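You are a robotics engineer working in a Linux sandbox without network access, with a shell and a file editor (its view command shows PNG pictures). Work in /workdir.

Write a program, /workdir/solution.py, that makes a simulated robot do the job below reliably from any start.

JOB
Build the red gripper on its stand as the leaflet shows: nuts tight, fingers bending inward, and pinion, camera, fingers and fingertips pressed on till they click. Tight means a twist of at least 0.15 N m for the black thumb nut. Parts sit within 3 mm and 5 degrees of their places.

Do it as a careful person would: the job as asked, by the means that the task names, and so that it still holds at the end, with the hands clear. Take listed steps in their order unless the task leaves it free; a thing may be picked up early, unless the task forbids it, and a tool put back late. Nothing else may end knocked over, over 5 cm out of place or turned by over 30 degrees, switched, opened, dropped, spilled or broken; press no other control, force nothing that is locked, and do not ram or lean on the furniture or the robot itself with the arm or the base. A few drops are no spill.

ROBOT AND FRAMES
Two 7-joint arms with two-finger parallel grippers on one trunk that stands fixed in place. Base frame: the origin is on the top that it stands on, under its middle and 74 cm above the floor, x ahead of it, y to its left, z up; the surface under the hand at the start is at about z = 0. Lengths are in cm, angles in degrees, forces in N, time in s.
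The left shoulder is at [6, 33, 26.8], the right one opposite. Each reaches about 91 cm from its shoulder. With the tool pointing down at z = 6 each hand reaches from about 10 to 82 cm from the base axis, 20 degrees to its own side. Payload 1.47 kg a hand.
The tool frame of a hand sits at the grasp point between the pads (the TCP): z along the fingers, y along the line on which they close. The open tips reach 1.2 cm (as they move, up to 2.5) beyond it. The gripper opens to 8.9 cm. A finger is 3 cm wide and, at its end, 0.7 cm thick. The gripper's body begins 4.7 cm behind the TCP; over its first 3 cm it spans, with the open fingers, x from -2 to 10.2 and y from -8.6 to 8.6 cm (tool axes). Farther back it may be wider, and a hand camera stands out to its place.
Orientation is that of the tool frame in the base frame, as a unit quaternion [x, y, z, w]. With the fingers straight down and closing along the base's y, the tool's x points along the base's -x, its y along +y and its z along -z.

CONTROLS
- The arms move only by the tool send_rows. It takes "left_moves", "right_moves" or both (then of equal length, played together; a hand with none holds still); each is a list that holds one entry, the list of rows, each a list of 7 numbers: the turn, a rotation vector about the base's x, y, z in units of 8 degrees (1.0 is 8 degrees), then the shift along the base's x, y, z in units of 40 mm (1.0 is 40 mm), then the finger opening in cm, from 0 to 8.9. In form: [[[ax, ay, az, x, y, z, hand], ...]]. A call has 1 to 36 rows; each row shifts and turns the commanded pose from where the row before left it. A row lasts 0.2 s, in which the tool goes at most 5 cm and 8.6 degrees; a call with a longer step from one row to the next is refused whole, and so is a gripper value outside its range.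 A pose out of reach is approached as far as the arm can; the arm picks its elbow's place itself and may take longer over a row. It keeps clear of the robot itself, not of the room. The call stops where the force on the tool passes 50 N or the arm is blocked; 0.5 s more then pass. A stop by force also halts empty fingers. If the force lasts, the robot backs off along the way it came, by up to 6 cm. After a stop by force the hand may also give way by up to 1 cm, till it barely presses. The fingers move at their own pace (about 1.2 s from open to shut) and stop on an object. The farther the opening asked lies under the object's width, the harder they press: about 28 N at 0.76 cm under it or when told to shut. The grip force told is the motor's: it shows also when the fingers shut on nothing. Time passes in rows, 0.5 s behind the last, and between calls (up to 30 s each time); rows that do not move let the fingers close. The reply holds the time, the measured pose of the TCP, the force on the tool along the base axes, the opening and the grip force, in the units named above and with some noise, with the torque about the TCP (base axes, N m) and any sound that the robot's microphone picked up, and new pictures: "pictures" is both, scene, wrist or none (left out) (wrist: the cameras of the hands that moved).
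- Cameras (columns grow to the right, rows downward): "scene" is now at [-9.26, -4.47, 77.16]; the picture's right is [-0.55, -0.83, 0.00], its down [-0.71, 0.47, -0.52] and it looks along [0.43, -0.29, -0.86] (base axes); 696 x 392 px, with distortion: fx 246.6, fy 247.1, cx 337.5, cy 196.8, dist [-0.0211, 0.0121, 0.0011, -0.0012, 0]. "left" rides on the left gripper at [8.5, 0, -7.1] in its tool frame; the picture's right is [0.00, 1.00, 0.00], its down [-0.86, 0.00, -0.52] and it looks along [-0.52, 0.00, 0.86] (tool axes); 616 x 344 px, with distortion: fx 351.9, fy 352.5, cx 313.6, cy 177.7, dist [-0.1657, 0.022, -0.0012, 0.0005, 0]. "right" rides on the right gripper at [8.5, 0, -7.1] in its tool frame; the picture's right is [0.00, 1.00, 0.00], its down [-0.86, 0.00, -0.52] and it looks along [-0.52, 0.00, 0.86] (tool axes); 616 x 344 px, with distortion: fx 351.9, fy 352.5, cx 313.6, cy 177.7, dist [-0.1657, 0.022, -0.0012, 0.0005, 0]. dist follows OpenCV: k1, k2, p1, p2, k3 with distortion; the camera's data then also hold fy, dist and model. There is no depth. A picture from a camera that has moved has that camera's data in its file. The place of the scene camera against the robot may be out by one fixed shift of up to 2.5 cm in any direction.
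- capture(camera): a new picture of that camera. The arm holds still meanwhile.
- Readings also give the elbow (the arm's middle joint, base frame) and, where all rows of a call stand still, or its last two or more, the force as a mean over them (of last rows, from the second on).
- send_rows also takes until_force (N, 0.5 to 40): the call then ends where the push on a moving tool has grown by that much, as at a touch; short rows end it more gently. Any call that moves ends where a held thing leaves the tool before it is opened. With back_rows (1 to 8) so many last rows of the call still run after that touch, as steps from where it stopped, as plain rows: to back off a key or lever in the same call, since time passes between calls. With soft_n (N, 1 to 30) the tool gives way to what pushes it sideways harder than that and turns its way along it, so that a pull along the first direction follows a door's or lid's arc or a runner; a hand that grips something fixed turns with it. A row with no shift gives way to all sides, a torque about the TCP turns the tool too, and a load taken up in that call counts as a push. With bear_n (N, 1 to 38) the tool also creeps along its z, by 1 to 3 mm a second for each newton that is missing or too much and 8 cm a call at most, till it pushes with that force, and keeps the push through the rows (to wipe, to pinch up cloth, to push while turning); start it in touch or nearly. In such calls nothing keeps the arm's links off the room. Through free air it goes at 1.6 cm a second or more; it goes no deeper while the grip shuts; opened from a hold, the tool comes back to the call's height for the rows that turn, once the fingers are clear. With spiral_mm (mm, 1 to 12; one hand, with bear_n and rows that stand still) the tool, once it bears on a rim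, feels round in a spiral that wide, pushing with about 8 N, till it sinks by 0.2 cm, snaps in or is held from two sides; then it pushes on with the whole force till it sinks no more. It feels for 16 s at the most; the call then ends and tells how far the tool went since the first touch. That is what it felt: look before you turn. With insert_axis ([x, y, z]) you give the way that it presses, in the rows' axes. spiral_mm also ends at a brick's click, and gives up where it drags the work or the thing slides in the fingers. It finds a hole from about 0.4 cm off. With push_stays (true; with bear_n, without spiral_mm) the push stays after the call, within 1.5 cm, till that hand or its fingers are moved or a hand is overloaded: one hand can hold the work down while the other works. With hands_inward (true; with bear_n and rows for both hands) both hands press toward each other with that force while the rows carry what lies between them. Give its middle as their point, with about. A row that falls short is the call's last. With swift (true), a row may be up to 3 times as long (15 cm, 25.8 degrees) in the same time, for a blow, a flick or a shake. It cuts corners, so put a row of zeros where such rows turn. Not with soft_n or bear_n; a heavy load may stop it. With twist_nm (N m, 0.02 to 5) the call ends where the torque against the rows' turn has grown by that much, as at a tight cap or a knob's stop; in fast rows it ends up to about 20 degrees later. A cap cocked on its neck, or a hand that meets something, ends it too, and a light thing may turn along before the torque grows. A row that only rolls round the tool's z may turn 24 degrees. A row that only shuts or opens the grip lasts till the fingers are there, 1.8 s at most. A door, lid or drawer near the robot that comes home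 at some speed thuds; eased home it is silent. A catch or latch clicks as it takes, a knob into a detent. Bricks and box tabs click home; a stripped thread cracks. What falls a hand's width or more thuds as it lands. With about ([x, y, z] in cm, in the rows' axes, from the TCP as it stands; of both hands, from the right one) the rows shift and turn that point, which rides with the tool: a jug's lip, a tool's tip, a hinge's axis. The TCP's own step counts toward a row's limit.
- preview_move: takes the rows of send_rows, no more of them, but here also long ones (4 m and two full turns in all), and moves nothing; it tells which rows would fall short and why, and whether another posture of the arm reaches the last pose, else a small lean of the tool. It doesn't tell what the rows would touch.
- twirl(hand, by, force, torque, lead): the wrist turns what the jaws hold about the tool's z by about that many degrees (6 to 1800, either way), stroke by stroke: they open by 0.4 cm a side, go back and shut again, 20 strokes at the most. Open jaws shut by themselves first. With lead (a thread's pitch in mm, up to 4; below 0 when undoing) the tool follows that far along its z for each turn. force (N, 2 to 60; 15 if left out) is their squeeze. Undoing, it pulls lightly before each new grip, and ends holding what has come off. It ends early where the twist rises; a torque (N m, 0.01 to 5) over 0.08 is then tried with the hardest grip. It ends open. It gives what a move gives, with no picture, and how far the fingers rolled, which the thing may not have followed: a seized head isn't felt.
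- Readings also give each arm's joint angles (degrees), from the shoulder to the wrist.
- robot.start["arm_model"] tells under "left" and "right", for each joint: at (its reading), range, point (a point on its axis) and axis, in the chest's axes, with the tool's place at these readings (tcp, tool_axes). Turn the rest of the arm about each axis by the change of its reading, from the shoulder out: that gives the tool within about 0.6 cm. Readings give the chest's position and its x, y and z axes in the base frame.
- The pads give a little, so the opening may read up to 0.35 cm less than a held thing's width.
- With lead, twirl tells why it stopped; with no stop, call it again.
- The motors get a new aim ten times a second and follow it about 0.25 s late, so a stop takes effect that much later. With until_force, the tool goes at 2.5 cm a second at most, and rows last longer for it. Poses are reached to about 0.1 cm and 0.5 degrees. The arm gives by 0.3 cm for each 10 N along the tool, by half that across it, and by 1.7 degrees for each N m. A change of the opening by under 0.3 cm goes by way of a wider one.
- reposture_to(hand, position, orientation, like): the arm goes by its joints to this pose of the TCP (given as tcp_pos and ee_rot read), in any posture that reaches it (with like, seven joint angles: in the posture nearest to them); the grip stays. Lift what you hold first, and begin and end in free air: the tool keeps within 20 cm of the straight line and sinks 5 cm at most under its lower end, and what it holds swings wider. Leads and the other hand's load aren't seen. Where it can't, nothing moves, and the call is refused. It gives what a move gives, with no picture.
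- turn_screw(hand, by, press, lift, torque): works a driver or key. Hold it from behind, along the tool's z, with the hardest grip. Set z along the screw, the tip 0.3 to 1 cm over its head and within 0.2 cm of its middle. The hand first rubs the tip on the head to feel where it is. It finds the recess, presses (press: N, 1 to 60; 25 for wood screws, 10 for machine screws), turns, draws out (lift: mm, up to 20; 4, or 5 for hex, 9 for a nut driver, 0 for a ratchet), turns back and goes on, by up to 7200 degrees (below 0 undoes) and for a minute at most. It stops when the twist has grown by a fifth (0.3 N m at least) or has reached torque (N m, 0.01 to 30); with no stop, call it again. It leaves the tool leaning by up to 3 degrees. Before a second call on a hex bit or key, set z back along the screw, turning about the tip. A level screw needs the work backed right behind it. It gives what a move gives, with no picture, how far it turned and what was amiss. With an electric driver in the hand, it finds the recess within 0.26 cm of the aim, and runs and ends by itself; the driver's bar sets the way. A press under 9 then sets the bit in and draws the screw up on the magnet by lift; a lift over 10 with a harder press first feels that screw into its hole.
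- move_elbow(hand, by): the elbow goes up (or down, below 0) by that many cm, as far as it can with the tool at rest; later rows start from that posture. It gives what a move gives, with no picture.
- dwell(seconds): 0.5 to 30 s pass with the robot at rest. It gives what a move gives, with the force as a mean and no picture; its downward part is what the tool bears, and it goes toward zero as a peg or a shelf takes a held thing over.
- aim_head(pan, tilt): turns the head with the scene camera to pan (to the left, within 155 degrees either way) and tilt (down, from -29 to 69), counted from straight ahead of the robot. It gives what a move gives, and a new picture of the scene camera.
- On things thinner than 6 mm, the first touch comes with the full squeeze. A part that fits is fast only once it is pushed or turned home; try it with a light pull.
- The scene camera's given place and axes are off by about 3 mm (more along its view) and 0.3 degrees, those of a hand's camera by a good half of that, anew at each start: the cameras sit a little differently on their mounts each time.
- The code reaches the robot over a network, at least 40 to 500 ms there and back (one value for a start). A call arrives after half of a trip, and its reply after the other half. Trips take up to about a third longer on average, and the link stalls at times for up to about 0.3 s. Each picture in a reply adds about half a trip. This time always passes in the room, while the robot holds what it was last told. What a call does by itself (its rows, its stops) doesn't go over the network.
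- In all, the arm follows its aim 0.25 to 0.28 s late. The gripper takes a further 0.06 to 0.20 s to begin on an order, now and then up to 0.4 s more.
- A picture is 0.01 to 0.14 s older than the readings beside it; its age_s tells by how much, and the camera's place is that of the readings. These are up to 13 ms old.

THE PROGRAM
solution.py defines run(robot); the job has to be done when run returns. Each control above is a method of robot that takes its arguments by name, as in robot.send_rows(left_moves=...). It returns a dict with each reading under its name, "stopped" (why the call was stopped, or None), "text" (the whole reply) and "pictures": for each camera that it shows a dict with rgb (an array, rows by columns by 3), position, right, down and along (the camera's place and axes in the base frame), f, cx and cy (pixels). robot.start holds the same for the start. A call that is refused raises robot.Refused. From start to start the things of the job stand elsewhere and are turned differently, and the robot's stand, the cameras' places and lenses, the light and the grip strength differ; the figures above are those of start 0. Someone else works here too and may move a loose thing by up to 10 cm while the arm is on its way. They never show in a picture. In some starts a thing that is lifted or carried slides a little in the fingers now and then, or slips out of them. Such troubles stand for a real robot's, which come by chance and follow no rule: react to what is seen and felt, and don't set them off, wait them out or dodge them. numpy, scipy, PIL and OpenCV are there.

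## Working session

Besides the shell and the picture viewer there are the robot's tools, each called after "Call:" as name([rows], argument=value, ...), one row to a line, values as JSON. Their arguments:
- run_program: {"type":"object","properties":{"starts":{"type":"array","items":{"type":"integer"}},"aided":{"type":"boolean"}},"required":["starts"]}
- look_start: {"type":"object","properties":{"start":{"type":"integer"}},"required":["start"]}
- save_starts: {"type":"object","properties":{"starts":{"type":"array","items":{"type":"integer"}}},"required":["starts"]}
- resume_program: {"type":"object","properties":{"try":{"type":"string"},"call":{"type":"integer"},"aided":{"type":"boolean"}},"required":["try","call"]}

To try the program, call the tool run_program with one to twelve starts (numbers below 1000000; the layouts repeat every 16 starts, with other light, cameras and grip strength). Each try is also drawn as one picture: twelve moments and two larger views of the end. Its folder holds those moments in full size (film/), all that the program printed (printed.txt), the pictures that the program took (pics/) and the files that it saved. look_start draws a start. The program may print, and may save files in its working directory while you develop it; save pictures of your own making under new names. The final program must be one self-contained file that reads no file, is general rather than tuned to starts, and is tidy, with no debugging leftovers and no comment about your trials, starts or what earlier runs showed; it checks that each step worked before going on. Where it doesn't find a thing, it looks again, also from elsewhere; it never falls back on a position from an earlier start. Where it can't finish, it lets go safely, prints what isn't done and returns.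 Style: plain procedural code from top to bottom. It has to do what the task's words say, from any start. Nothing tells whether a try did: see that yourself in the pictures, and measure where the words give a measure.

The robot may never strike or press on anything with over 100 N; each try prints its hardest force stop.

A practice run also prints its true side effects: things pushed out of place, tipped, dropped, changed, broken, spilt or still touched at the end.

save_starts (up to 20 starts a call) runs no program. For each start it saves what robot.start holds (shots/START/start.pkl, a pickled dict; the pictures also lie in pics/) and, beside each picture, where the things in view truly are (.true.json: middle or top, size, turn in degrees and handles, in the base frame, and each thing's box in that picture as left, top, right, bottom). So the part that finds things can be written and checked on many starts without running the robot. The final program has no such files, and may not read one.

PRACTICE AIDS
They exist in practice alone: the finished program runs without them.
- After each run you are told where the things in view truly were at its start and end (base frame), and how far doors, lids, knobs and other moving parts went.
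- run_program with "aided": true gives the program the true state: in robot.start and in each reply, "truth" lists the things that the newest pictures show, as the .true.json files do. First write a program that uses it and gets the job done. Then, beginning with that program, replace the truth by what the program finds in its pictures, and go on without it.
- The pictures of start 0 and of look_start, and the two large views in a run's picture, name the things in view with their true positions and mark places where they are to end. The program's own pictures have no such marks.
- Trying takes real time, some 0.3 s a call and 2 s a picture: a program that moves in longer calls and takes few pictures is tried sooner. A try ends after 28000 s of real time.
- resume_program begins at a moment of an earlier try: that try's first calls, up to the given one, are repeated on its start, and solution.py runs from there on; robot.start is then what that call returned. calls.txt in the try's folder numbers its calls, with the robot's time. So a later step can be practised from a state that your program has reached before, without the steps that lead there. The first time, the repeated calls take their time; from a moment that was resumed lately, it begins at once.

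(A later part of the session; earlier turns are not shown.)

```bash
cd /workdir && cat src/60_grasp.py
```

```text
# ---------------------------------------------------------------- choosing a grip and a stance

# The pinches of each part: the axis along which the fingers close, the width, the patch that they touch (the x and y of
# its middle, half its length, its bottom and top) and a cost. Those that cost 5 or more serve only to move a part about.
PINCHES = {
    "driver": [(0, 1.16, 0, 0, 1.68, 1.85, 3.16, 0), (1, 3.36, 0, 0, 0.58, 1.85, 3.16, 2)],
    "servo": [(1, 2.16, 0, 0, 1.98, 1.85, 3.36, 0), (0, 3.96, 0, 0, 1.08, 1.85, 3.36, 2)],
    "sleeve": [(1, 1.38, 0, 0, 0, 0.5, 2.19, 0)],
    "deck": [(1, 5.0, 0, 0, 1.5, 0.2, 1.56, 0), (1, 7.8, 6.15, 0, 0.45, 0.15, 0.6, 7), (1, 7.8, -6.15, 0, 0.45, 0.15, 0.6, 7)],
    "pinion": [(1, 2.0, 0, 0, 0, 0.28, 0.86, 0)],
    "slider": [(1, 1.18, 0, 0, 0.59, 1.15, 3.02, 0), (0, 1.18, 0, 0, 0.59, 1.15, 3.02, 3),
               (1, 2.9, 0, -0.65, 0.9, 0.15, 0.86, 5), (1, 1.14, 3.5, -1.53, 1.0, 0.15, 0.86, 6)],
    "cover": [(1, 5.0, 0, 0, 1.5, 0.15, 0.79, 0), (1, 7.8, 6.15, 0, 0.45, 0.15, 0.79, 7), (1, 7.8, -6.15, 0, 0.45, 0.15, 0.79, 7)],
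    "nut": [(1, 2.0, 0, 0, 0, 0.8, 1.96, 0)],
    "camera": [(1, 2.14, 0, 0, 0, 0.4, 1.32, 0)],
    "finger": [(1, 2.16, 0, 0, 1.08, 0.45, 1.77, 0), (1, 1.36, 1.11, 0, 0.39, 4.55, 5.7, 5), (0, 0.78, 1.11, 0, 0.68, 4.55, 5.7, 5)],
    "fingertip": [(0, 1.48, 0, 0, 1.03, 0.3, 1.98, 0), (1, 2.06, 0, 0, 0.74, 0.3, 1.98, 0)],
}
# The grips that are tried, first the plain ones and then all: leans, shifts along the pads, lifts, and the slack of the fingers.
TIERS = [((0, 15, -15), (0,), (0,), 1.0), ((0, 15, -15, 30, -30, -36, 45, 58), (0, 0.45, -0.45, 0.9, -0.9), (0, 0.7), 0.6)]
# The pushes that are tried likewise: leans, and the margin. The robot itself stops a hand that comes too near its body.
PUSH_TIERS = [((0,), 0.08), ((0, 30, -30, 50), -0.2)]


def tilt_of(pose):
    return np.degrees(np.arccos(np.clip(pose[2, 2], -1, 1)))


def pad_floor(grips, width):
    """The height of the fingertips' lowest corner."""
    corners = np.array([[x, y, tip_reach(width), 1] for x in (-1.55, 1.55) for y in (-width / 2 - 0.7, width / 2 + 0.7)])
    return (grips[..., 2, :] @ corners.T).min(-1)


def grips_on(kind, pose, leans, shifts, lifts):
    """Tool poses that grip the part at this pose; those with the same key hold it alike."""
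    own, grips = [obstacle(solid, pose) for solid in SHAPES[kind]["solids"]], []
    back, pose = inverse(pose), same_end_up(kind, pose, np.eye(4))
    spinning = kind in ROUND and abs(pose[2, 2]) > 0.995
    for number, (axis, width, x, y, half, bottom, top, cost) in enumerate(PINCHES[kind]):
        closing = np.cross(pose[:3, 2], [0, 0, 1]) if kind in ROUND and not spinning else pose[:3, axis]
        if abs(closing[2]) > 0.12:
            continue
        patch = carry(pose, [[x + along * axis, y + along * (1 - axis), z]
                             for along in np.linspace(-half, half, 5) for z in np.linspace(bottom, top, 9)])
        floor, tip, found = max(0.15, patch[:, 2].min() * (pose[2, 2] > 0.99)), tip_reach(width), []
        for turn, lean, shift, lift in product((0,) if spinning else (0, 180), leans, shifts, lifts):
            grip = (frame(*patch.mean(0), np.degrees(np.arctan2(-closing[0], closing[1])) + turn) @ DOWN
                    @ nudge(turn=(0, lean, 0)) @ frame(1.8 * np.sin(np.radians(lean)) + shift, 0, -tip))
            grip = raised(grip, max(floor, patch[:, 2].min() - 1.0) + lift - pad_floor(grip, width))
            inside = carry(inverse(grip), patch)
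            bite = np.minimum(1.5 - np.abs(inside[:, 0]), tip - inside[:, 2]).max()
            if bite > 0.25:
                found.append(dict(pose=grip, width=width, point=carry(back, patch.mean(0)),
                                  key=(number, 0 if kind in TWO_WAY and tilt_of(pose) < 8 and not x else turn, lean, shift, lift),
                                  cost=cost + abs(lean) / 6 + 1.5 * abs(shift) + lift + 0.5 / bite))
        if found:
            free = gaps(placed_balls(np.array([grip["pose"] for grip in found]), hand_balls(width + 0.4)), own) > 0.05
            grips += [grip for grip, clear in zip(found, free) if clear]
    spins = [frame(*pose[:2, 3], 0, yaw) @ frame(*-pose[:2, 3]) for yaw in range(0, 360, 15 if spinning else 360)]
    return [dict(grip, pose=spin @ grip["pose"]) for grip in grips for spin in spins]


def face_pairs(kind, pose):
    """Each pair of parallel faces on a part: a frame between them with y across, the width, and points of their common patch."""
    solids, height = SHAPES[kind]["solids"], SHAPES[kind]["corners"][:, 2].max()
    cores = [(prism(circle(min(norm(solid[..., :2]).min() for solid in solids)), 0, height), 2)] if kind in ROUND else []
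    for solid, axis in cores + list(product(solids, (0,) if kind in ROUND else (0, 1, 2))):
        low, high = solid.min((0, 1)), solid.max((0, 1))
        across, width = np.eye(3)[axis], (high - low)[axis]
        points = np.array(list(product(*np.linspace(low, high, 15)[1:-1].T))) * (1 - across) + across * (low + high) / 2
        outside = np.maximum(*[depth_in([faces(solid)], points + side * width * across) for side in (0.5, -0.5)])
        points = np.unique(points[outside < 0.01], axis=0)
        for spin in range(0, 180, 30) if kind in ROUND and not axis else (0,):
            if 0.55 < width < 8 and len(points) > 8 and np.ptp(points, axis=0).max() > 0.5:
                middle = nudge(points.mean(0), [(0, 0, 90), (0, 0, 0), (90, 0, 0)][axis])
                yield pose @ frame(yaw=spin) @ middle, width, carry(inverse(middle), points)


def free_grips(w, thing):
    """Tool poses that grip a part however it lies, with room for the fingers to go in and for the hand to go straight up."""
    kind, back, grips = thing["kind"], inverse(thing["pose"]), []
    for middle, width, patch in face_pairs(kind, thing["pose"]):
        found, tip = [], tip_reach(width)
        for roll, turn in product(range(0, 360, 15), (0, 180)):
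            turned = nudge(turn=(0, roll, 0)) @ frame(yaw=turn)
            points, lean = carry(inverse(turned), patch), 180 - tilt_of(middle @ turned)
            for share, bite in product((0, 0.5, -0.5, 1, -1), (0.4, 0.8, 1.3)) if lean < 64 else ():
                shift = share * (np.abs(points[:, 0]).max() + 0.5)
                depths = points[np.abs(points[:, 0] - shift) < 1.3, 2]
                if len(depths) and bite < np.ptp(depths) + 0.5:
                    pose = middle @ turned @ frame(shift, 0, depths.min() + bite - tip)
                    lever = norm((carry(pose, [0, 0, tip - bite]) - middle_of(kind, thing["pose"]))[:2])
                    found.append(dict(pose=pose, width=width, point=carry(back, middle[:3, 3]), key=(len(grips), len(found)),
                                      cost=3 + lean / 8 + 1 / bite + 2 * abs(share) + 0.5 * lever))
        poses = np.array([grip["pose"] for grip in found]).reshape(-1, 4, 4)
        balls, free = hand_balls(width + 0.5), np.ones(len(poses), bool)
        for distance in (0, 0.6, 1.3, 2.5, 5) if found else ():
            free &= gaps(placed_balls(backed(poses, distance, 0), balls), thing["obstacles"]) > 0.05
            placed = placed_balls(raised(poses, distance), balls)
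            free &= (gaps(placed, surroundings(w, thing)) > 0.08) & ((placed[..., 2] - placed[..., 3]).min(1) > 0.1)
        grips += [grip for grip, clear in zip(found, free) if clear]
    return sorted(grips, key=lambda grip: grip["cost"])[:800]


def backed(poses, distance, plumb):
    """The tool drawn back from these poses: straight up as far as plumb, and then along its own axis."""
    up = min(distance, plumb)
    return raised(poses, up) @ frame(z=up - distance)


def stances(w, hand, grips, skip=None, rise=7.0, slack=1.0, plumb=np.inf):
    """The ways in which this arm can come down to these grips, the easiest first."""
    obstacles, found = surroundings(w, skip), []
    grips = [grip for grip in grips if norm(carry(grip["pose"], [0, 0, -28])[:2] - SHOULDERS[hand]) < 74]
    for width in {grip["width"] for grip in grips}:
        chosen, balls = [grip for grip in grips if grip["width"] == width], hand_balls(width + slack)
        poses = np.array([grip["pose"] for grip in chosen])
        room_behind = lambda poses, distance: room_for_hand(w, hand, backed(poses, distance, plumb), balls, obstacles)
        room = room_behind(poses, 0)
        for distance in (0.9, 1.8, 3, 5, rise):
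            if distance <= rise and (room > 0.08).any():
                room[room > 0.08] = np.minimum(room[room > 0.08], room_behind(poses[room > 0.08], distance))
        live = np.flatnonzero(room > 0.08)
        if not len(live):
            continue
        rises, lofty = rise + np.array([0, 2, 4, 7, 11]), np.zeros((5, len(poses)))
        lofty[:, live] = np.minimum.accumulate([room_behind(poses[live], distance) > 0.08 for distance in rises])
        lofty[:, live] *= np.minimum([room_behind(poses[live], distance) for distance in rises], 2.0)
        rises = rises[(lofty - 0.03 * rises[:, None]).argmax(0)]
        tops = np.array([backed(pose, distance, plumb) for pose, distance in zip(poses, rises)])
        for style, penalty in STYLES:
            if not len(live):
                break
            low, low_spare = postures(w, hand, poses[live], style)
            high, high_spare = postures(w, hand, tops[live], seed=low)
            spare = np.minimum(low_spare, high_spare)
            clear = np.minimum(room_for_arm(w, hand, low, obstacles), room_for_arm(w, hand, high, obstacles))
            good = (spare > 3) & (clear > 0.8)
            for k, index in zip(np.flatnonzero(good), live[good]):
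                cost = (chosen[index]["cost"] + penalty + 1 / (room[index] + 0.1) + 12 / spare[k] + 1 / clear[k]
                        + 2 * (2 - lofty[:, index].max()) + max(0, low[k, 0] - 50) / 8
                        + 1.5 * max(0, 25 - norm(carry(poses[index], [0, 0, -25])[:2] - SHOULDERS[OTHER[hand]])))
                found.append(dict(chosen[index], hand=hand, cost=cost, room=room[index], slack=slack, angles=low[k],
                                  rise=rises[index], plumb=plumb, top=tops[index], top_angles=high[k]))
            live = live[~good]
    return sorted(found, key=lambda stance: stance["cost"] + effort(w, stance))


def effort(w, stance):
    """The cost of getting to a stance; high where the arm has failed at a posture like it."""
    hand, angles = stance["hand"], stance["top_angles"]
    misses = [np.abs(angles - failed) for other, failed in w.shunned if other == hand]
    failures = sum((miss[:6].max() < 15) + (miss.max() < 25) for miss in misses)
    return np.abs((angles - joints(w, hand)) * [1, 1, 1, 1, 1, 1, 0.4]).max() / 100 + (hand != w.busy) + 4 * failures


def mounting_costs(w, step, tier):
    """For each hand and way of holding the part, how hard it is to put it in."""
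    if tier not in step["costs"]:
        leans, shifts, lifts = TIERS[tier][:3]
        centred = step["kind"] == "nut"
        grips = grips_on(step["kind"], goal_of(step), (0,) if centred else leans[:3], (0,) if centred else shifts, lifts)
        grips, costs = [grip for grip in grips if PINCHES[step["kind"]][grip["key"][0]][-1] < 5], {}
        for hand in OTHER:
            for stance in stances(w, hand, grips, rise=step["depth"] + 3, slack=0.7):
                costs[hand, stance["key"]] = min(stance["cost"], costs.get((hand, stance["key"]), 99))
        step["costs"][tier] = costs
    return step["costs"][tier]


def period_of(kind):
    """The turn about its own axis after which a part looks the same again."""
    return 1e-6 if kind in ROUND else 180 if kind in TWO_WAY else 360


def turned_over(kind, pose):
    return pose @ frame(z=SHAPES[kind]["corners"][:, 2].max()) @ DOWN


def same_end_up(kind, pose, known):
    """The pose, or for a part whose ends look alike, the one that agrees with a known pose."""
    return turned_over(kind, pose) if kind in REVERSIBLE and pose[:3, 2] @ known[:3, 2] < -0.15 else pose


def symmetries(kind):
    spins = [frame(yaw=yaw) for yaw in range(0, 360, 15 if kind in ROUND else 180 if kind in TWO_WAY else 360)]
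    return spins + [turned_over(kind, spin) for spin in spins if kind in REVERSIBLE]


def releases(kind):
    """Poses in which a part can be let go on the bench, level or so that it tips a little; the resting pose that each
    ends in, and a cost that grows with the tilt that remains. A part that has to click does so with one end up only."""
    found = []
    for rest in RESTS[kind]:
        ends = [(turn, rest @ turn if kind in REVERSIBLE and kind in CLICKING else rest) for turn in symmetries(kind)]
        corners, middle = carry(rest, SHAPES[kind]["corners"]), carry(rest, weight_centre(kind))
        base, hull = corners[corners[:, 2] < 0.03], faces(corners)
        for tip, yaw in [(0, 0), *product((10, 18, 26, 36, 48), range(0, 360, 15))]:
            way = frame(yaw=yaw)[:3, 0]
            foot = np.r_[middle[:2], 0.02] + 1.3 * middle[2] * np.tan(np.radians(tip)) * way
            if not tip or depth_in([hull], foot) < 0:
                edge = nudge(base[(base @ way).argmax()])
                tipped = edge @ nudge(turn=tip * np.cross([0, 0, 1], way)) @ inverse(edge)
                pose = raised(tipped, -carry(tipped, corners)[:, 2].min()) @ rest
                found += [(pose @ turn, end, tilt_of(end) + (tip and 28 + 0.4 * tip)) for turn, end in ends]
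    return [np.array(column) for column in zip(*found)]


RELEASES = {kind: releases(kind) for kind in PINCHES}


def setting(kind, in_hand, width, overhang=0.35):
    """The most upright way to put the held part on the bench: the part's resting pose, the tool's, and the cost; or None.

    The fingertips may reach below the part by overhang."""
    poses, rests, costs = RELEASES[kind]
    grips = (poses.reshape(-1, 4) @ inverse(in_hand)).reshape(-1, 4, 4)
    (lean, roll, down), floors = grips[:, 2, :3].T, pad_floor(grips, width)
    possible = (down < -0.47) & (lean > -0.6) & (lean < 0.88) & (np.abs(roll) < 0.7) & (floors > -overhang)
    costs = costs + (np.abs(roll) > 0.15) * (10 + 25 * np.abs(roll))
    best = np.where(possible, costs + np.abs(roll) - np.minimum(floors, 0.1), np.inf).argmin()
    return (rests[best], raised(grips[best], max(0, 0.1 - floors[best])), costs[best]) if possible[best] else None


def on_stand(w, thing):
    """Whether a dropped part lies on the stand or leans against it, so that it has to be lifted straight up."""
    corners = carry(thing["pose"], SHAPES[thing["kind"]]["corners"])
    gap = depth_in([solid["planes"] for solid in w.stand["obstacles"]], corners).min()
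    return thing.get("perched") and (corners[:, 2].min() > 0.4 or gap < 1)


def plan_pick(w, step, thing, near=None, skip=None):
    """The best stance in which to take this part, or None. It is direct if the part can be put in as it is then held;
    otherwise the part has to be set down elsewhere first, and more upright if it has tipped over."""
    kind, pose, best, tilts, high = thing["kind"], thing["pose"], None, {}, on_stand(w, thing)
    rise = max(7, stack_top(w) + 1.5 - min(solid["low"][2] for solid in thing["obstacles"])) if high else 7
    close = lambda grip: near is None or (norm((grip["pose"] - near["pose"])[:3, 3]) < 2
                                          and norm(turn_between(grip["pose"], near["pose"])) < 12)
    for tier, (leans, shifts, lifts, slack) in enumerate(TIERS):
        choices = [(grips_on(kind, pose, leans, shifts, lifts), np.inf if high else 0.9),
                   (free_grips(w, thing) if thing.get("perched") and tier else [], 0)]
        costs = mounting_costs(w, step, tier)
        for stance in [stance for hand, (grips, plumb) in product([near["hand"]] if near else OTHER, choices)
                       for stance in stances(w, hand, filter(close, grips), skip or thing, rise, slack, plumb)]:
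            key = stance["key"]
            if key not in tilts:
                way = setting(kind, inverse(stance["pose"]) @ pose, stance["width"])
                tilts[key] = way[2] if way else np.inf
            mounting = costs.get((stance["hand"], key), np.inf) if tilt_of(pose) < 8 else np.inf
            moving = min(costs.values(), default=20) + 7 + tilts[key] / 4 + 2 * step["moves"]
            stance.update(direct=mounting < moving, tilt=tilts[key], total=stance["cost"] + effort(w, stance) + min(mounting, moving))
            if stance["total"] < (best["total"] if best else np.inf):
                best = stance
        if best and best["direct"] and best["total"] < 10:
            break
    return best


def pushes_on(w, thing, leans):
    """Tool poses from which the edge of the shut fingers can push this part to where it has more room, each with the shoves that do."""
    corners, obstacles, pushes = carry(thing["pose"], SHAPES[thing["kind"]]["corners"]), surroundings(w, thing), []
    middle = middle_of(thing["kind"], thing["pose"]) * [1, 1, 0]
    holds = list(product((0, 180), leans, (0, 45, -45, 52, -52), (0.05, -0.05, 0.3, -0.3)))
    poses = np.array([frame(yaw=turn) @ DOWN @ nudge(turn=(0, lean, 0)) @ nudge(turn=(roll, 0, 0)) for turn, lean, roll, _ in holds])
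    poses[:, 2, 3] = 0.17 - pad_floor(poses, 0)
    for pose, pads, hold in zip(poses, placed_balls(poses, hand_balls(0)[hand_balls(0)[:, 3] < 0.4]), holds):
        low = pads[pads[:, 2] < max(corners[:, 2].max(), pads[:, 2].min() + 0.01)]
        front = low[low[:, 0] > low[:, 0].max() - 0.05]
        pose[:2, 3] -= front[:, 0].max() + 0.75, front[front[:, 2] < front[:, 2].min() + 0.1, 1].mean() - hold[3]
    for yaw in range(0, 360, 10):
        way = frame(yaw=yaw)[:3, 0]
        path = np.array([np.c_[corners + gone * way, np.zeros(len(corners))] for gone in range(9)])
        gap, spot = gaps(path, obstacles), frame(*middle + way * ((corners - middle) @ way).min(), yaw)
        room = np.minimum(gap, column_room(path) - 2)[np.minimum.accumulate(gap) > min(0.3, gap[0] - 0.1)]
        lengths = sorted({room.argmax(), *range(room.argmax(), len(room), 2), len(room) - 1, *(2, 3, 5) * (len(leans) > 1)})
        shoves = [((length + 0.4) * way, room[length]) for length in lengths if length < len(room) and room[length] > room[0] + 0.15]
        for pose, (_, lean, _, aside) in zip(spot @ poses, holds) if room.max() > room[0] + 0.8 else ():
            pushes.append(dict(pose=pose, width=0, way=way, shoves=shoves, cost=abs(lean) / 10 + 14 * abs(aside) - 4 * room.max() - 6))
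    return pushes


def plan_push(w, step, thing, leans, margin):
    """The stance and shove after which this part is easiest to take, or None. The hand keeps this margin along the shove."""
    pushes, plans = pushes_on(w, thing, leans), []
    own = [obstacle(solid, thing["pose"]) for solid in SHAPES[thing["kind"]]["solids"]]
    options = [stance for hand in OTHER for stance in stances(w, hand, pushes, thing, slack=0, plumb=0.9)
               if effort(w, stance) < 15 and gaps(placed_balls(stance["pose"][None], hand_balls(0)), own)[0] > 0.1]
    for stance in sorted(options, key=lambda stance: stance["cost"] + effort(w, stance)):
        ahead = [plan["shove"] @ stance["way"] / norm(plan["shove"]) > 0.9 for plan in plans if plan["total"] < 90]
        for shove, room in stance["shoves"][::-1] if len(plans) < 12 and not any(ahead) else ():
            path = [nudge(share * shove) @ pose for share in np.linspace(0, 1, 9) for pose in (stance["pose"], stance["top"])]
            if room_for_hand(w, stance["hand"], path, hand_balls(0), surroundings(w, thing)).min() > margin:
                again = plan_pick(w, step, dict(kind=thing["kind"], pose=nudge(0.93 * shove) @ thing["pose"]), skip=thing)
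                total = (again["total"] if again else 130 - 8 * room) + 0.5 * norm(shove) + stance["cost"] / 4 + effort(w, stance)
                plans.append(dict(stance, shove=shove, total=total))
                if not again:
                    break
    return min(plans, key=lambda plan: plan["total"], default=None)


def goal_of(step):
    """Where the part belongs; a slider midway between its rail and the pinion."""
    base = step["base"]["pose"]
    aside = carry(inverse(base), step["beside"]["pose"][:3, 3])[1] / 2 if "beside" in step else 0
    return base @ frame(y=aside) @ step["offset"]


def place_of(step):
    """Where the leaflet has the part, counted from the stand alone."""
    return place_of(step["base"]) @ step["offset"] if "base" in step else step["pose"]


def leaflet_steps(stand):
    """The leaflet's steps: each part, what it goes onto and where, and how far it slides on."""
    def step(kind, base, offset, depth, **more):
        slack = 0.8 if kind == "nut" else 0.55 * depth if kind in CLICKING else 0.35
        return dict(kind=kind, base=base, offset=offset, depth=depth, slack=slack, costs={}, slides=0, moves=0, removals=0, **more)

    servo = step("servo", stand, frame(-1, 0, HOUSING_TOP - 1.4), 1.4)
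    deck = step("deck", stand, frame(z=DECK_BOTTOM), STUD_TOP - DECK_BOTTOM)
    pinion = step("pinion", servo, frame(1, 0, DECK_FLOOR - HOUSING_TOP + 1.4), 0.8)
    sliders = [step("slider", deck, frame(yaw=yaw) @ frame(-3.5, 0, DECK_FLOOR - DECK_BOTTOM), 1.0, beside=pinion) for yaw in (0, 180)]
    cover = step("cover", stand, frame(z=COVER_BOTTOM), 2.05)
    fingers = [step("finger", slider, frame(z=COVER_TOP + 0.14 - DECK_FLOOR), 1.14) for slider in sliders]
    return [step("driver", stand, frame(3.6, 0, HOUSING_TOP - 1.4), 1.4), servo,
            *[step("sleeve", stand, frame(x, y, HOUSING_TOP), STUD_TOP - HOUSING_TOP) for x, y in STUDS],
            deck, pinion, *sliders, cover,
            *[step("nut", stand, frame(x, y, COVER_TOP), STUD_TOP - COVER_TOP) for x, y in STUDS],
            step("camera", cover, frame(z=0.79), 0.64), *fingers,
            *[step("fingertip", finger, frame(1.11, 0, 4.37), 1.33) for finger in fingers]]
```

```bash
cd /workdir && cat src/47_travel.py; awk '$1>=587' runs/040_start258/log.txt | grep -av REFUSED | cut -c1-260 | head -30
```

```text
# ---------------------------------------------------------------- finding a way for the arm

def surroundings(w, skip=None):
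    return w.fixed + w.clutter + [part for thing in w.things if thing is not skip for part in thing["obstacles"]]


def load_balls(w, hand):
    """The hand at its present opening, with what it holds."""
    balls = hand_balls(opening_of(w, hand))
    if w.held and w.held["hand"] == hand:
        inside = SHAPES[w.held["kind"]]["points"][::6]
        balls = np.vstack([balls, np.c_[carry(w.held["in_hand"], inside), np.full(len(inside), 0.3)]])
    return balls


def room_at(w, hand, angles, balls, obstacles):
    poses = forward(w, hand, angles)[0]
    return np.minimum(room_for_arm(w, hand, angles, obstacles), room_for_hand(w, hand, poses, balls, obstacles))


def room_on_leg(w, hand, start, end, balls, obstacles):
    """The least room, up to 2 cm, while the joints turn straight from one posture to the other; tight ends don't count."""
    angles = np.linspace(start, end, 3 + int(np.abs(end - start).max() / 2.5))
    room = room_at(w, hand, angles, balls, obstacles)
    places = forward(w, hand, angles)[0][:, :3, 3]
    needed = np.minimum(room[0] + 0.1 * norm(places - places[0]), room[-1] + 0.1 * norm(places - places[-1]))
    return room[room < needed - 0.4].min(initial=2.0) if places[:, 2].min() > places[[0, -1], 2].min() - 4 else 0.0


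def way_points(w, hand, start, end):
    """Postures with the tool upright: above the start and the end, and at other bearings, with either's wrist roll."""
    ends, places, rolls = forward(w, hand, [start, end])[0], [], []
    for pose in ends:
        out = pose[:2, 3] - 20 * pose[:2, 2] - SHOULDERS[hand]
        places += [(*(SHOULDERS[hand] + out * min(max(norm(out), 27), radius) / norm(out)), max(height, pose[2, 3]))
                   for height, radius in ((16, 70), (23, 70), (32, 64), (22, 48), (23, 35), (36, 33), (28, 21), (58, 27))]
    for bearing, (height, radius) in product(range(-120, 121, 40), ((22, 46), (36, 33), (28, 21), (16, 25))):
        places.append((frame(*SHOULDERS[hand], height, bearing) @ frame(radius))[:3, 3])
    angles, spare = postures(w, hand, [frame(*place, 180) @ DOWN for place in places])
    angles = angles[(spare > -50) & (angles[:, 3] > 20) & (angles[:, 3] < 178)]
    rolls = [np.clip(wrap(given[6] + given[4] * (abs(given[4]) > 60)), -170, 170) for given in (start, end)]
    return np.array([[*posture[:6], roll] for posture in angles for roll in rolls])


def leg_name(start, end):
    return tuple(np.round(np.r_[start, end] / 4))


def find_way(w, hand, end, verdicts):
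    """Postures to pass through on the way to the end posture, or None; verdicts holds the room known of single legs."""
    start, balls, obstacles = joints(w, hand), load_balls(w, hand), surroundings(w)

    def room(a, b):
        if leg_name(a, b) not in verdicts:
            verdicts[leg_name(a, b)] = room_on_leg(w, hand, a, b, balls, obstacles)
        return verdicts[leg_name(a, b)]

    if room(start, end) == 2:
        return [end]
    nodes = way_points(w, hand, start, end)
    nodes = np.vstack([start, end, nodes[room_at(w, hand, nodes, balls, obstacles) > 1.5]])
    lengths, narrow = 40 + np.abs((nodes[:, None] - nodes) * [1, 1, 1, 1, 0.7, 0.7, 0.4]).max(2), set()
    for _ in range(400):
        before, way = dijkstra(lengths, indices=0, return_predecessors=True)[1], [1]
        if before[1] < 0:
            break
        while way[0]:
            way.insert(0, before[way[0]])
        leg = next((leg for leg in zip(way, way[1:]) if leg not in narrow and room(*nodes[list(leg)]) < 2), None)
        if leg is None:
            return list(nodes[way[1:]])
        narrow.add(leg)
        lengths[leg] = lengths[leg] + 200 if room(*nodes[list(leg)]) > 1 else 0
    return None


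def follow_leg(w, hand, start, end, pose, limit):
    """Turns the joints straight to the end posture, in pieces whose arcs stay within limit of their chords."""
    places = forward(w, hand, np.linspace(start, end, 9))[0][:, :3, 3]
    arc = norm(places - np.linspace(places[0], places[-1], 9)).max()
    if arc < limit and np.abs(end - start)[:6].max() < 100:
        if jump(w, hand, forward(w, hand, end)[0][0] if pose is None else pose, end):
            return True
        if w.read["stopped"] or arc < 3 or limit < 5:
            return False
        limit = 4.5
    middle = (start + end) / 2
    return follow_leg(w, hand, start, middle, None, limit) and follow_leg(w, hand, middle, end, pose, limit)


def step_out(w, hand):
    """A short straight move to where the arm has more room; False if there is none."""
    shifts = [frame(yaw=yaw)[:3, :3] @ [out, 0, up] for yaw in range(0, 360, 45) for out, up in ((0, 4), (3, 3), (5, 0.5))]
    paths = np.array([[nudge(share * shift) @ w.aim[hand] for share in (0, 0.25, 0.5, 0.75, 1)] for shift in shifts])
    angles, spare = postures(w, hand, paths, seed=joints(w, hand))
    room = room_at(w, hand, angles, load_balls(w, hand), surroundings(w)).reshape(-1, 5)
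    gain = np.where((spare.reshape(-1, 5)[:, 1:].min(1) > 1) & (room.min(1) > room[:, 0] - 0.2), room[:, -1] - room[:, 0], -9)
    return gain.max() > -0.2 and not glide(w, hand, paths[gain.argmax(), -1])["stopped"]


def travel(w, hand, pose, angles):
    """Takes the tool through free air to this pose, with the arm at these angles; tries other ways where one is refused."""
    verdicts, w.read["stopped"] = {}, None
    for attempt in range(6):
        way = find_way(w, hand, angles, verdicts)
        if way is None or attempt == 3:
            log("  no way", hand, joints(w, hand), angles, attempt)
            cramped = room_at(w, hand, joints(w, hand)[None], load_balls(w, hand), surroundings(w))[0] < 1.8
            if not ((cramped or way) and attempt < 4 and step_out(w, hand)):
                break
            continue
        for start, end in zip([joints(w, hand)] + way, way):
            if not follow_leg(w, hand, start, end, pose if end is way[-1] else None, 8 if w.held else 14):
                verdicts[leg_name(start, end)] = verdicts[leg_name(joints(w, hand), end)] = 0.0
                break
        else:
            return True
        if w.read["stopped"]:
            return False
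    w.shunned.append((hand, angles))
    return False


def park(w, hand):
    """Takes the arm as far from the middle of the bench as the room allows."""
    side = 1 if hand == "left" else -1
    poses = np.array([frame(*SHOULDERS[hand], height, side * bearing) @ frame(radius, 0, 0, 180) @ DOWN
                      for bearing in range(-60, 101, 10) for height, radius in ((36, 31), (36, 46), (56, 27), (56, 38))])
    angles, spare = postures(w, hand, poses)
    free = np.flatnonzero((spare > 3) & (room_at(w, hand, angles, hand_balls(WIDE), w.fixed) > 3.5))
    centres = np.concatenate([arm_balls(w, hand, angles)[1][:, 2:, :3], poses[:, None, :3, 3]], 1)
    merit = sum(norm(centres - probe).min(1) for probe in ([32, side * 15, 22], [12, 0, 45])) - 0.1 * poses[:, 2, 3]
    parked = any(travel(w, hand, poses[k], angles[k]) for k in sorted(free, key=lambda k: -merit[k])[:24:2])
    w.rest[hand] = joints(w, hand)
    return parked


def use_arm(w, hand):
    """Gets the other arm out of the way."""
    if w.busy != hand:
        park(w, OTHER[hand])
    w.busy = hand
587 #282 set down slider [62.274 40.562  0.   ] 0.000 0.000 [  -7   27    0  119  -17   21 -141] -2.808 None
587 #282   no way left [ 58 -32 -36 124 118 -34  54] [  -6   17    0  121  -13   29 -144] 3
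591 #283 set down slider [28.312 42.376  0.   ] 0.000 0.000 [-28 -11   0 163  12  41  22] -2.774 -8.060
597 #284   no way left [ 39 -31 -29 124  94 -17  39] [-31 -21   0 157   9  57  24] 3
607 #290   load slider [ 0.041 -0.    -0.    -0.    -0.     0.   ] 0.524
612 #291   down True [ 0.04  -0.072 -0.001]
618 #294 END
```

```bash
cd /workdir && cat src/45_move.py; cat src/40_kin.py
```

```text
# ---------------------------------------------------------------- moving and looking

def order(w, name, **arguments):
    reply = getattr(w.robot, name)(**arguments)
    w.read.update(reply)
    w.heard += "".join(line for line in reply["text"].splitlines() if line.startswith("heard"))
    return reply


def offset_of(w, hand):
    """How far the tool's place as its camera tells it lies from its reading."""
    return np.median(w.offsets[hand], axis=0)


def tool(w, hand):
    pose = np.eye(4)
    pose[:3, :3] = Rotation.from_quat(w.read[hand + "_ee_rot"]).as_matrix()
    pose[:3, 3] = w.read[hand + "_tcp_pos"] + offset_of(w, hand)
    return pose


def joints(w, hand):
    return np.array(w.read[hand + "_joint angles"], float)


def opening_of(w, hand):
    return w.read[hand + "_gripper_width"]


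def raised(pose, height):
    return frame(z=height) @ pose


def between(start, end, share):
    pose = nudge(turn=share * turn_between(start, end)) @ start
    pose[:3, 3] = start[:3, 3] + share * (end[:3, 3] - start[:3, 3])
    return pose


def play(w, hand, poses, **options):
    """Sends one row for each of these poses of the tool, and keeps track of the pose that the robot then aims at."""
    legs = list(zip([w.aim[hand], *poses], poses))
    rows = np.array([[*turn_between(a, b) / 8, *(b[:3, 3] - a[:3, 3]) / 4, w.grip[hand]] for a, b in legs])
    reply = order(w, "send_rows", **{hand + "_moves": [rows.tolist()]}, **options)
    w.aim[hand] = tool(w, hand) if reply["stopped"] or "out of reach" in reply["text"] or "bear_n" in options else poses[-1]
    if "row's line" in (reply["stopped"] or ""):
        passed = [between(a, b, share) for a, b in legs for share in np.linspace(0, 1, 12)]
        w.aim[hand] = min(passed, key=lambda pose: norm(pose[:3, 3] - tool(w, hand)[:3, 3]))
    return reply


def eased(length, pace):
    """Shares of a way, for rows that go at most pace cm each and that ease in and out."""
    count = int(np.clip(np.ceil(length / pace * 1.6), 2, 30))
    return (1 - np.cos(np.linspace(0, np.pi, count + 1)[1:])) / 2


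def glide(w, hand, goal, pace=2.0, **options):
    start = w.aim[hand]
    length = max(norm(goal[:3, 3] - start[:3, 3]), norm(turn_between(start, goal)) / 2.5)
    return play(w, hand, [between(start, goal, share) for share in eased(length, pace)], **options)


def set_grip(w, hand, opening):
    w.grip[hand] = float(np.clip(opening, 0, WIDE))
    return play(w, hand, [w.aim[hand]])


def jump(w, hand, pose, angles):
    """One move by the joints; False if the robot refuses it or stops short."""
    try:
        reply = order(w, "reposture_to", hand=hand, position=list(map(float, pose[:3, 3] - offset_of(w, hand))),
                      orientation=list(map(float, Rotation.from_matrix(pose[:3, :3]).as_quat())),
                      like=list(map(float, angles)))
    except w.robot.Refused:
        return False
    w.aim[hand] = tool(w, hand) if reply["stopped"] else pose
    return not reply["stopped"]


def look(w, hand):
    view = make_view(order(w, "capture", camera=hand)["pictures"][hand], w.correction[hand])
    view.update(hand=hand, tool=view["told"] @ inverse(MOUNT),
                blockers=[(finger_solids(opening_of(w, hand)), inverse(MOUNT @ w.correction[hand]))])
    w.offsets[hand].append(view["tool"][:3, 3] - w.read[hand + "_tcp_pos"])
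    return view


def overview(w, picture):
    """A picture of the head's camera, with the arms that stand in its way as balls."""
    arms = [[*arm_balls(w, hand, joints(w, hand))[1][0], [*carry(tool(w, hand), [2, 0, -7]), 11], [*SHOULDERS[hand], 27, 9]]
            for hand in OTHER]
    return dict(make_view(picture, np.eye(4)), arms=np.vstack(arms))
# ---------------------------------------------------------------- the robot's body and the room for it

SHOULDERS = {"left": np.array([6.0, 33.0]), "right": np.array([6.0, -33.0])}
OTHER = {"left": "right", "right": "left"}
DOWN = np.diag([-1.0, 1.0, -1.0, 1.0])
MOUNT = nudge((8.5, 0, -7.1), (0, -31.07, 0)) @ frame(yaw=90)
WIDE = 8.9
# Ways to hold the arm, with their costs: elbow up; elbow to a side; wrist turned over, which reaches near the shoulder.
STYLES = [((0, 5, 0, 120, 0, 55, 180), 0), ((30, -15, -45, 160, -40, 35, 205), 4), ((20, -5, -35, 160, 150, -25, 0), 6),
          ((-30, -15, 45, 160, 40, 35, 155), 7), ((-20, -5, 35, 160, -150, -25, 0), 9)]


def tip_reach(opening):
    """How far the fingertips stand out beyond the TCP; the fingers swing on 5.5 cm links."""
    return np.sqrt(5.5 ** 2 - (opening / 2 - 0.9) ** 2) - 2.98


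def finger_solids(opening):
    y, tip = opening / 2, tip_reach(opening)
    return [faces(prism(side * outline, z0, z1)) for side in (1, -1) for outline, z0, z1 in (
        (rectangle(-1.6, 1.6, y, y + 0.7), tip - 4.1, tip), (rectangle(-0.9, 0.9, y, y + 1.25), tip - 4.1, tip - 0.9),
        (rectangle(-1.6, 1.6, y, y + 2.5), -7, tip - 3.7))]


def hand_balls(opening):
    """The hand as balls (x, y, z, radius) in the tool frame."""
    y, tip = opening / 2, tip_reach(opening)
    elbow = np.array([np.interp(opening, [0, 2, 5, WIDE], [4.4, 5.3, 6.5, 7.8]),
                      np.interp(opening, [0, 2, 5, WIDE], [-4.1, -4.4, -5.0, -6.7])])
    half = [(x, y + 0.32, tip - up, 0.32) for x in (-1.25, -0.62, 0, 0.62, 1.25) for up in (0.32, 0.9, 1.6, 2.4, 3.2)]
    half += [(x, y + 0.6, tip - up, 0.6) for x in (-0.35, 0.35) for up in (1.5, 2.3, 3.1)]
    half += [(x, y + 1.0, tip - 4.4, 0.85) for x in (-0.75, 0.75)]
    half += [(0, *(elbow + share * ([y + 1.1, tip - 4.4] - elbow)), 0.95) for share in (0, 0.3, 0.6)]
    half += [(x, side, -6.0, 1.45) for x in (-0.9, 0.6, 2.2) for side in (0, 2, 4)]
    half += [(0.2, 1.8, z, 3.8) for z in (-8.5, -11.5, -14.5)]
    half = np.array(half)
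    boom = [(9.4, 0, -8.3, 2.2), (7, 0, -10, 1.2), (5, 0, -11.2, 1.2), (-4.2, 0, -9, 2), (-4.2, 0, -11, 2)]
    return np.vstack([half, half * [1, -1, 1, 1], boom])


def trunk_solids():
    solids = [prism(circle(4.95, corners=16), 0, 5.7), prism(circle(2.8, corners=12), 5.7, 10),
              box(-8, 7.45, -2.75, 2.75, 9.5, 10.9), prism(circle(3.45, -8, 0, 12), 7, 10.9),
              prism(circle(1.8, -0.3, 0, 12), 10, 45, circle(1.9, -8.9, 0, 12)),
              prism(circle(2, -8.9, 0, 8), 45, 70, circle(4, -13, 0, 8)), box(-22, 0, -10, 10, 68, 95)]
    for x, y in SHOULDERS.values():
        solids += [prism(circle(6.5, x, y, 16), 0, 1.2), prism(circle(4.9, x, y, 16), 0, 30),
                   box(x - 10, x, y - 3, y + 3, 0, 7)]
    return solids


def obstacle(solid, pose=np.eye(4)):
    corners = carry(pose, solid.reshape(-1, 3))
    return dict(planes=faces(corners), low=corners.min(0), high=corners.max(0))


def forward(w, hand, angles):
    """For rows of joint angles: the tool's poses, and a point on each joint's axis with that axis."""
    model = w.arm_model[hand]
    turns = np.radians(np.atleast_2d(angles) - model["at"])
    turned, shift = np.tile(np.eye(3), (len(turns), 1, 1)), np.tile(w.chest, (len(turns), 1))
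    points, axes = [], []
    for point, axis, turn in zip(np.array(model["point"]), np.array(model["axis"]), turns.T):
        cross = np.cross(np.eye(3), axis / norm(axis))
        points.append(turned @ point + shift)
        axes.append(turned @ axis)
        turned = turned @ (np.eye(3) + np.sin(turn)[:, None, None] * cross
                           + (1 - np.cos(turn))[:, None, None] * (cross @ cross))
        shift = points[-1] - turned @ point
    poses = np.tile(np.eye(4), (len(turns), 1, 1))
    poses[:, :3, :3] = turned @ np.array(model["tool_axes"]).T
    poses[:, :3, 3] = turned @ model["tcp"] + shift
    return poses, np.stack(points, 1), np.stack(axes, 1)


def postures(w, hand, poses, style=STYLES[0][0], seed=None):
    """Joint angles for these tool poses, and how far each set keeps off the limits (below 0: out of reach)."""
    poses = np.array(poses).reshape(-1, 4, 4)
    side = 1 if hand == "right" else -1
    if seed is None:
        out = poses[:, :2, 3] - 20 * poses[:, :2, 2] - SHOULDERS[hand]
        bearing = np.degrees(np.arctan2(out[:, 1], out[:, 0]))
        yaw = np.degrees(np.arctan2(-poses[:, 0, 1], poses[:, 1, 1]))
        angles = np.tile(np.array(style, float), (len(poses), 1))
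        angles[:, 0] += side * bearing
        angles[:, 6] += side * (bearing - yaw)
    else:
        angles = np.array(seed, float) + np.zeros((len(poses), 7))
    error = np.ones((len(poses), 6))
    for _ in range(30):
        live = np.flatnonzero(norm(error) > 0.02)
        if not len(live):
            break
        now, points, axes = forward(w, hand, angles[live])
        turn = Rotation.from_matrix(poses[live, :3, :3] @ now[:, :3, :3].transpose(0, 2, 1)).as_rotvec()
        error[live] = np.c_[poses[live, :3, 3] - now[:, :3, 3], 20 * turn]
        slopes = np.concatenate([np.cross(axes, now[:, None, :3, 3] - points), 20 * axes], 2)
        slopes[:, 2] = 0
        step = np.degrees(slopes @ np.linalg.solve(slopes.transpose(0, 2, 1) @ slopes + np.eye(6), error[live, :, None]))
        angles[live] += step[..., 0] / np.maximum(1, np.abs(step).max(1) / 25)
    if seed is None:
        angles[:, [0, 6]] = wrap(angles[:, [0, 6]])
    limits = np.array(w.arm_model[hand]["range"], float)
    limits[1, 0], limits[3, 0] = -80, 20
    spare = np.minimum(angles - limits[:, 0], limits[:, 1] - angles).min(1)
    return angles, np.where(norm(error) < 0.1, spare, -99.0)


def arm_balls(w, hand, angles):
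    poses, points, axes = forward(w, hand, angles)
    shoulder, elbow, wrist, flange = points[:, 1], points[:, 3], points[:, 5], points[:, 6]
    crook = wrist - axes[:, 4] * ((wrist - elbow) * axes[:, 4]).sum(1, keepdims=True)
    balls = [(shoulder + share * (elbow - shoulder), 9.0) for share in (0.4, 0.7, 1)]
    balls += [(crook + share * (wrist - crook), 7.5) for share in (0, 0.25, 0.5, 0.75, 1)]
    balls += [(flange - back * poses[:, :3, 2], 5.0) for back in (3, 7, 11)]
    return poses, np.stack([np.c_[centre, np.full(len(centre), radius)] for centre, radius in balls], 1)


def gaps(balls, obstacles, cap=4.0):
    """For each row of balls, the least distance to the obstacles."""
    flat = balls.reshape(-1, 4)
    least = np.full(len(flat), cap)
    low, high = flat[:, :3] - flat[:, 3:] - cap, flat[:, :3] + flat[:, 3:] + cap
    lowest, highest = low.min(0), high.max(0)
    for thing in obstacles:
        if (lowest < thing["high"]).all() and (highest > thing["low"]).all():
            near = np.flatnonzero(((low < thing["high"]) & (high > thing["low"])).all(1))
            outside = norm(np.maximum(0, np.maximum(thing["low"] - flat[near, :3], flat[near, :3] - thing["high"])))
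            distance = np.maximum(depth_in([thing["planes"]], flat[near, :3]), np.where(outside > 0, outside, -9))
            least[near] = np.minimum(least[near], distance - flat[near, 3])
    return least.reshape(balls.shape[:-1]).min(-1)


def placed_balls(poses, balls):
    centres = np.einsum("nij,bj->nbi", poses[:, :3, :3], balls[:, :3]) + poses[:, None, :3, 3]
    return np.concatenate([centres, np.broadcast_to(balls[:, 3:], centres.shape[:2] + (1,))], 2)


def resting(w, hand):
    """The angles at which this arm waits while the other works."""
    return w.rest.get(hand, w.read[hand + "_joint angles"])


def room_for_arm(w, hand, angles, obstacles):
    """The least distance from the arm's links to the obstacles and the other arm, and from the hand to its upper arm."""
    poses, balls = arm_balls(w, hand, angles)
    other = arm_balls(w, OTHER[hand], resting(w, OTHER[hand]))[1][0]
    between = norm(balls[:, :, None, :3] - other[:, :3]) - balls[:, :, None, 3] - other[:, 3]
    body, shoulder = placed_balls(poses, hand_balls(3)[hand_balls(3)[:, 3] > 1.9]), np.array([*SHOULDERS[hand], 26.8])
    upper, offsets = balls[:, 2:3, :3] - shoulder, body[..., :3] - shoulder
    along = np.clip((offsets * upper).sum(2) / (upper * upper).sum(2), 0, 1)
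    folded = (norm(offsets - along[..., None] * upper) - body[..., 3]).min(1) - 7.8 - 2.5 * (np.atleast_2d(angles)[:, 2] > 15)
    return np.min([gaps(balls[:, 1:], obstacles), between.min((1, 2)), folded], axis=0)


def column_room(balls):
    """For each row of balls, the least distance to the zones round its columns that the robot keeps its hands out of."""
    heights, radii, zones = balls[..., 2], balls[..., 3], [((0, 0), 0, 3, 5.5)]
    for shoulder in SHOULDERS.values():
        zones += [(shoulder, 0, 28, np.where(radii > 0.7, 7.6, 6.3)), (shoulder + (1.8, 0), 5, 28, np.where(radii > 1.9, 6.4, 6.95))]
    distances = [np.hypot(norm(balls[..., :2] - axis), heights - np.clip(heights, bottom, top)) - reach for axis, bottom, top, reach in zones]
    return (np.min(distances, axis=0) - radii).min(-1)


def room_for_hand(w, hand, poses, balls, obstacles):
    """The least distance from these balls of the hand to the obstacles, the other arm, the columns and the bench."""
    placed = placed_balls(np.array(poses).reshape(-1, 4, 4), balls)
    pose, links = arm_balls(w, OTHER[hand], resting(w, OTHER[hand]))
    least, big = np.minimum(gaps(placed, obstacles), column_room(placed)), placed[:, balls[:, 3] > 0.9]
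    for ball in np.vstack([links[0], np.r_[carry(pose[0], [2, 0, -7]), 11.0]]):
        least = np.minimum(least, (norm(big[..., :3] - ball[:3]) - big[..., 3] - ball[3]).min(1))
    return np.minimum(least, (big[..., 2] - big[..., 3]).min(1))
```

```bash
cd /workdir && sed -n 274,296p runs/040_start258/calls.txt | cut -c1-330; cat src/90_run.py
```

```text
274 564.5 s send_rows
275 564.7 s capture
276 567.4 s send_rows
277 569.4 s reposture_to
278 572.1 s send_rows
279 577.9 s send_rows
280 580.0 s reposture_to
281 583.4 s send_rows
282 587.2 s send_rows
283 591.2 s send_rows
284 597.0 s reposture_to
285 600.0 s send_rows
286 601.5 s reposture_to
287 602.8 s reposture_to
288 605.5 s reposture_to
289 606.6 s reposture_to
290 606.8 s capture
291 611.8 s send_rows
292 613.2 s send_rows
293 615.3 s send_rows
294 617.5 s reposture_to


# ---------------------------------------------------------------- the job

def new_world(robot):
    w = SimpleNamespace(robot=robot, read=dict(robot.start), arm_model=robot.start["arm_model"],
                        chest=np.array(robot.start["chest position"]), fixed=[obstacle(solid) for solid in trunk_solids()],
                        things=[], clutter=[], ground=np.zeros(GRID.shape[:2], np.int8), stripe=np.inf, stand=None,
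                        held=None, busy=None, favoured=None, rest={}, calibrated=set(), correction={hand: np.eye(4) for hand in OTHER},
                        grip={hand: WIDE for hand in OTHER}, offsets={hand: [np.zeros(3)] for hand in OTHER}, heard="",
                        before=[], hints=[], looked=[], refuted=[], shunned=[], tipped=set(), dropped=set(), missing=[], wanted=[])
    w.aim = {hand: tool(w, hand) for hand in OTHER}
    return w


def look_over_bench(w):
    find_bench(w)
    cells = bench_cells(w)
    w.clutter = [obstacle(box(-300, 300, w.bounds[1, 1] - 38, 400, 0, 27), w.bench)]
    views = list(sweep(w, 33, cells[carry(inverse(w.bench), cells)[:, 1] < w.bounds[1, 1] - 12]))
    learn_bench(w, views)
    find_leaflets(w, views)
    pose = find_stand(w, views)
    if pose is None:
        return False
    w.stand = add_thing(w, dict(kind="stand", pose=pose, built=True))
    for view in views:
        notice(w, view)
    hand = min(OTHER, key=lambda hand: norm(pose[:2, 3] - SHOULDERS[hand]))
    use_arm(w, hand)
    calibrate(w, hand, stand_views(w, hand))
    return True


def build(w, steps):
    """Takes the leaflet's steps in their order, as far as they work."""
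    for step in steps:
        if not step.get("built"):
            checkpoint(w, steps, [other is step for other in steps].index(True))
            w.before, w.looked, w.shunned, w.heard, w.favoured = [], [], [], "", None
            w.wanted = [other["kind"] for other in steps if not other.get("built")]
            try:
                done = mount(w, step)
            except Exception as error:
                print("The work was broken off:", error)
                log(traceback.format_exc())
                done = False
            if not done:
                return
            if len(candidates(w, step["kind"])) >= w.wanted.count(step["kind"]) - 1:
                w.hints = [(kind, place) for kind, place in w.hints if kind != step["kind"]]


def stand_back(w, steps):
    """Puts down what a hand may still hold and takes the arm away from the work."""
    if holding(w) and not set_down(w, next(step for step in steps if not step.get("built"))) and holding(w):
        hand = w.held["hand"]
        glide(w, hand, raised(w.aim[hand], -w.aim[hand][2, 3]), until_force=5)
        set_grip(w, hand, w.held["opening"] + 1)
        glide(w, hand, raised(w.aim[hand], 10))
        w.held = None
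    if w.busy:
        park(w, w.busy)


def report(steps):
    missing = [step["kind"] for step in steps if not step.get("built")]
    loose = [step["kind"] for step in steps if step.get("built") and not step.get("fast")]
    if missing:
        print("Not done: these parts are not on the stand:", ", ".join(missing))
    if loose:
        print("Not done: these parts may not be tight, clicked in or fully down:", ", ".join(loose))
    if not missing and not loose:
        print("The gripper is built.")


def run(robot):
    w = new_world(robot)
    if not look_over_bench(w):
        print("Not done: the gripper's stand wasn't found, so nothing was built.")
        return
    steps = leaflet_steps(w.stand)
    build(w, steps)
    stand_back(w, steps)
    report(steps)
```

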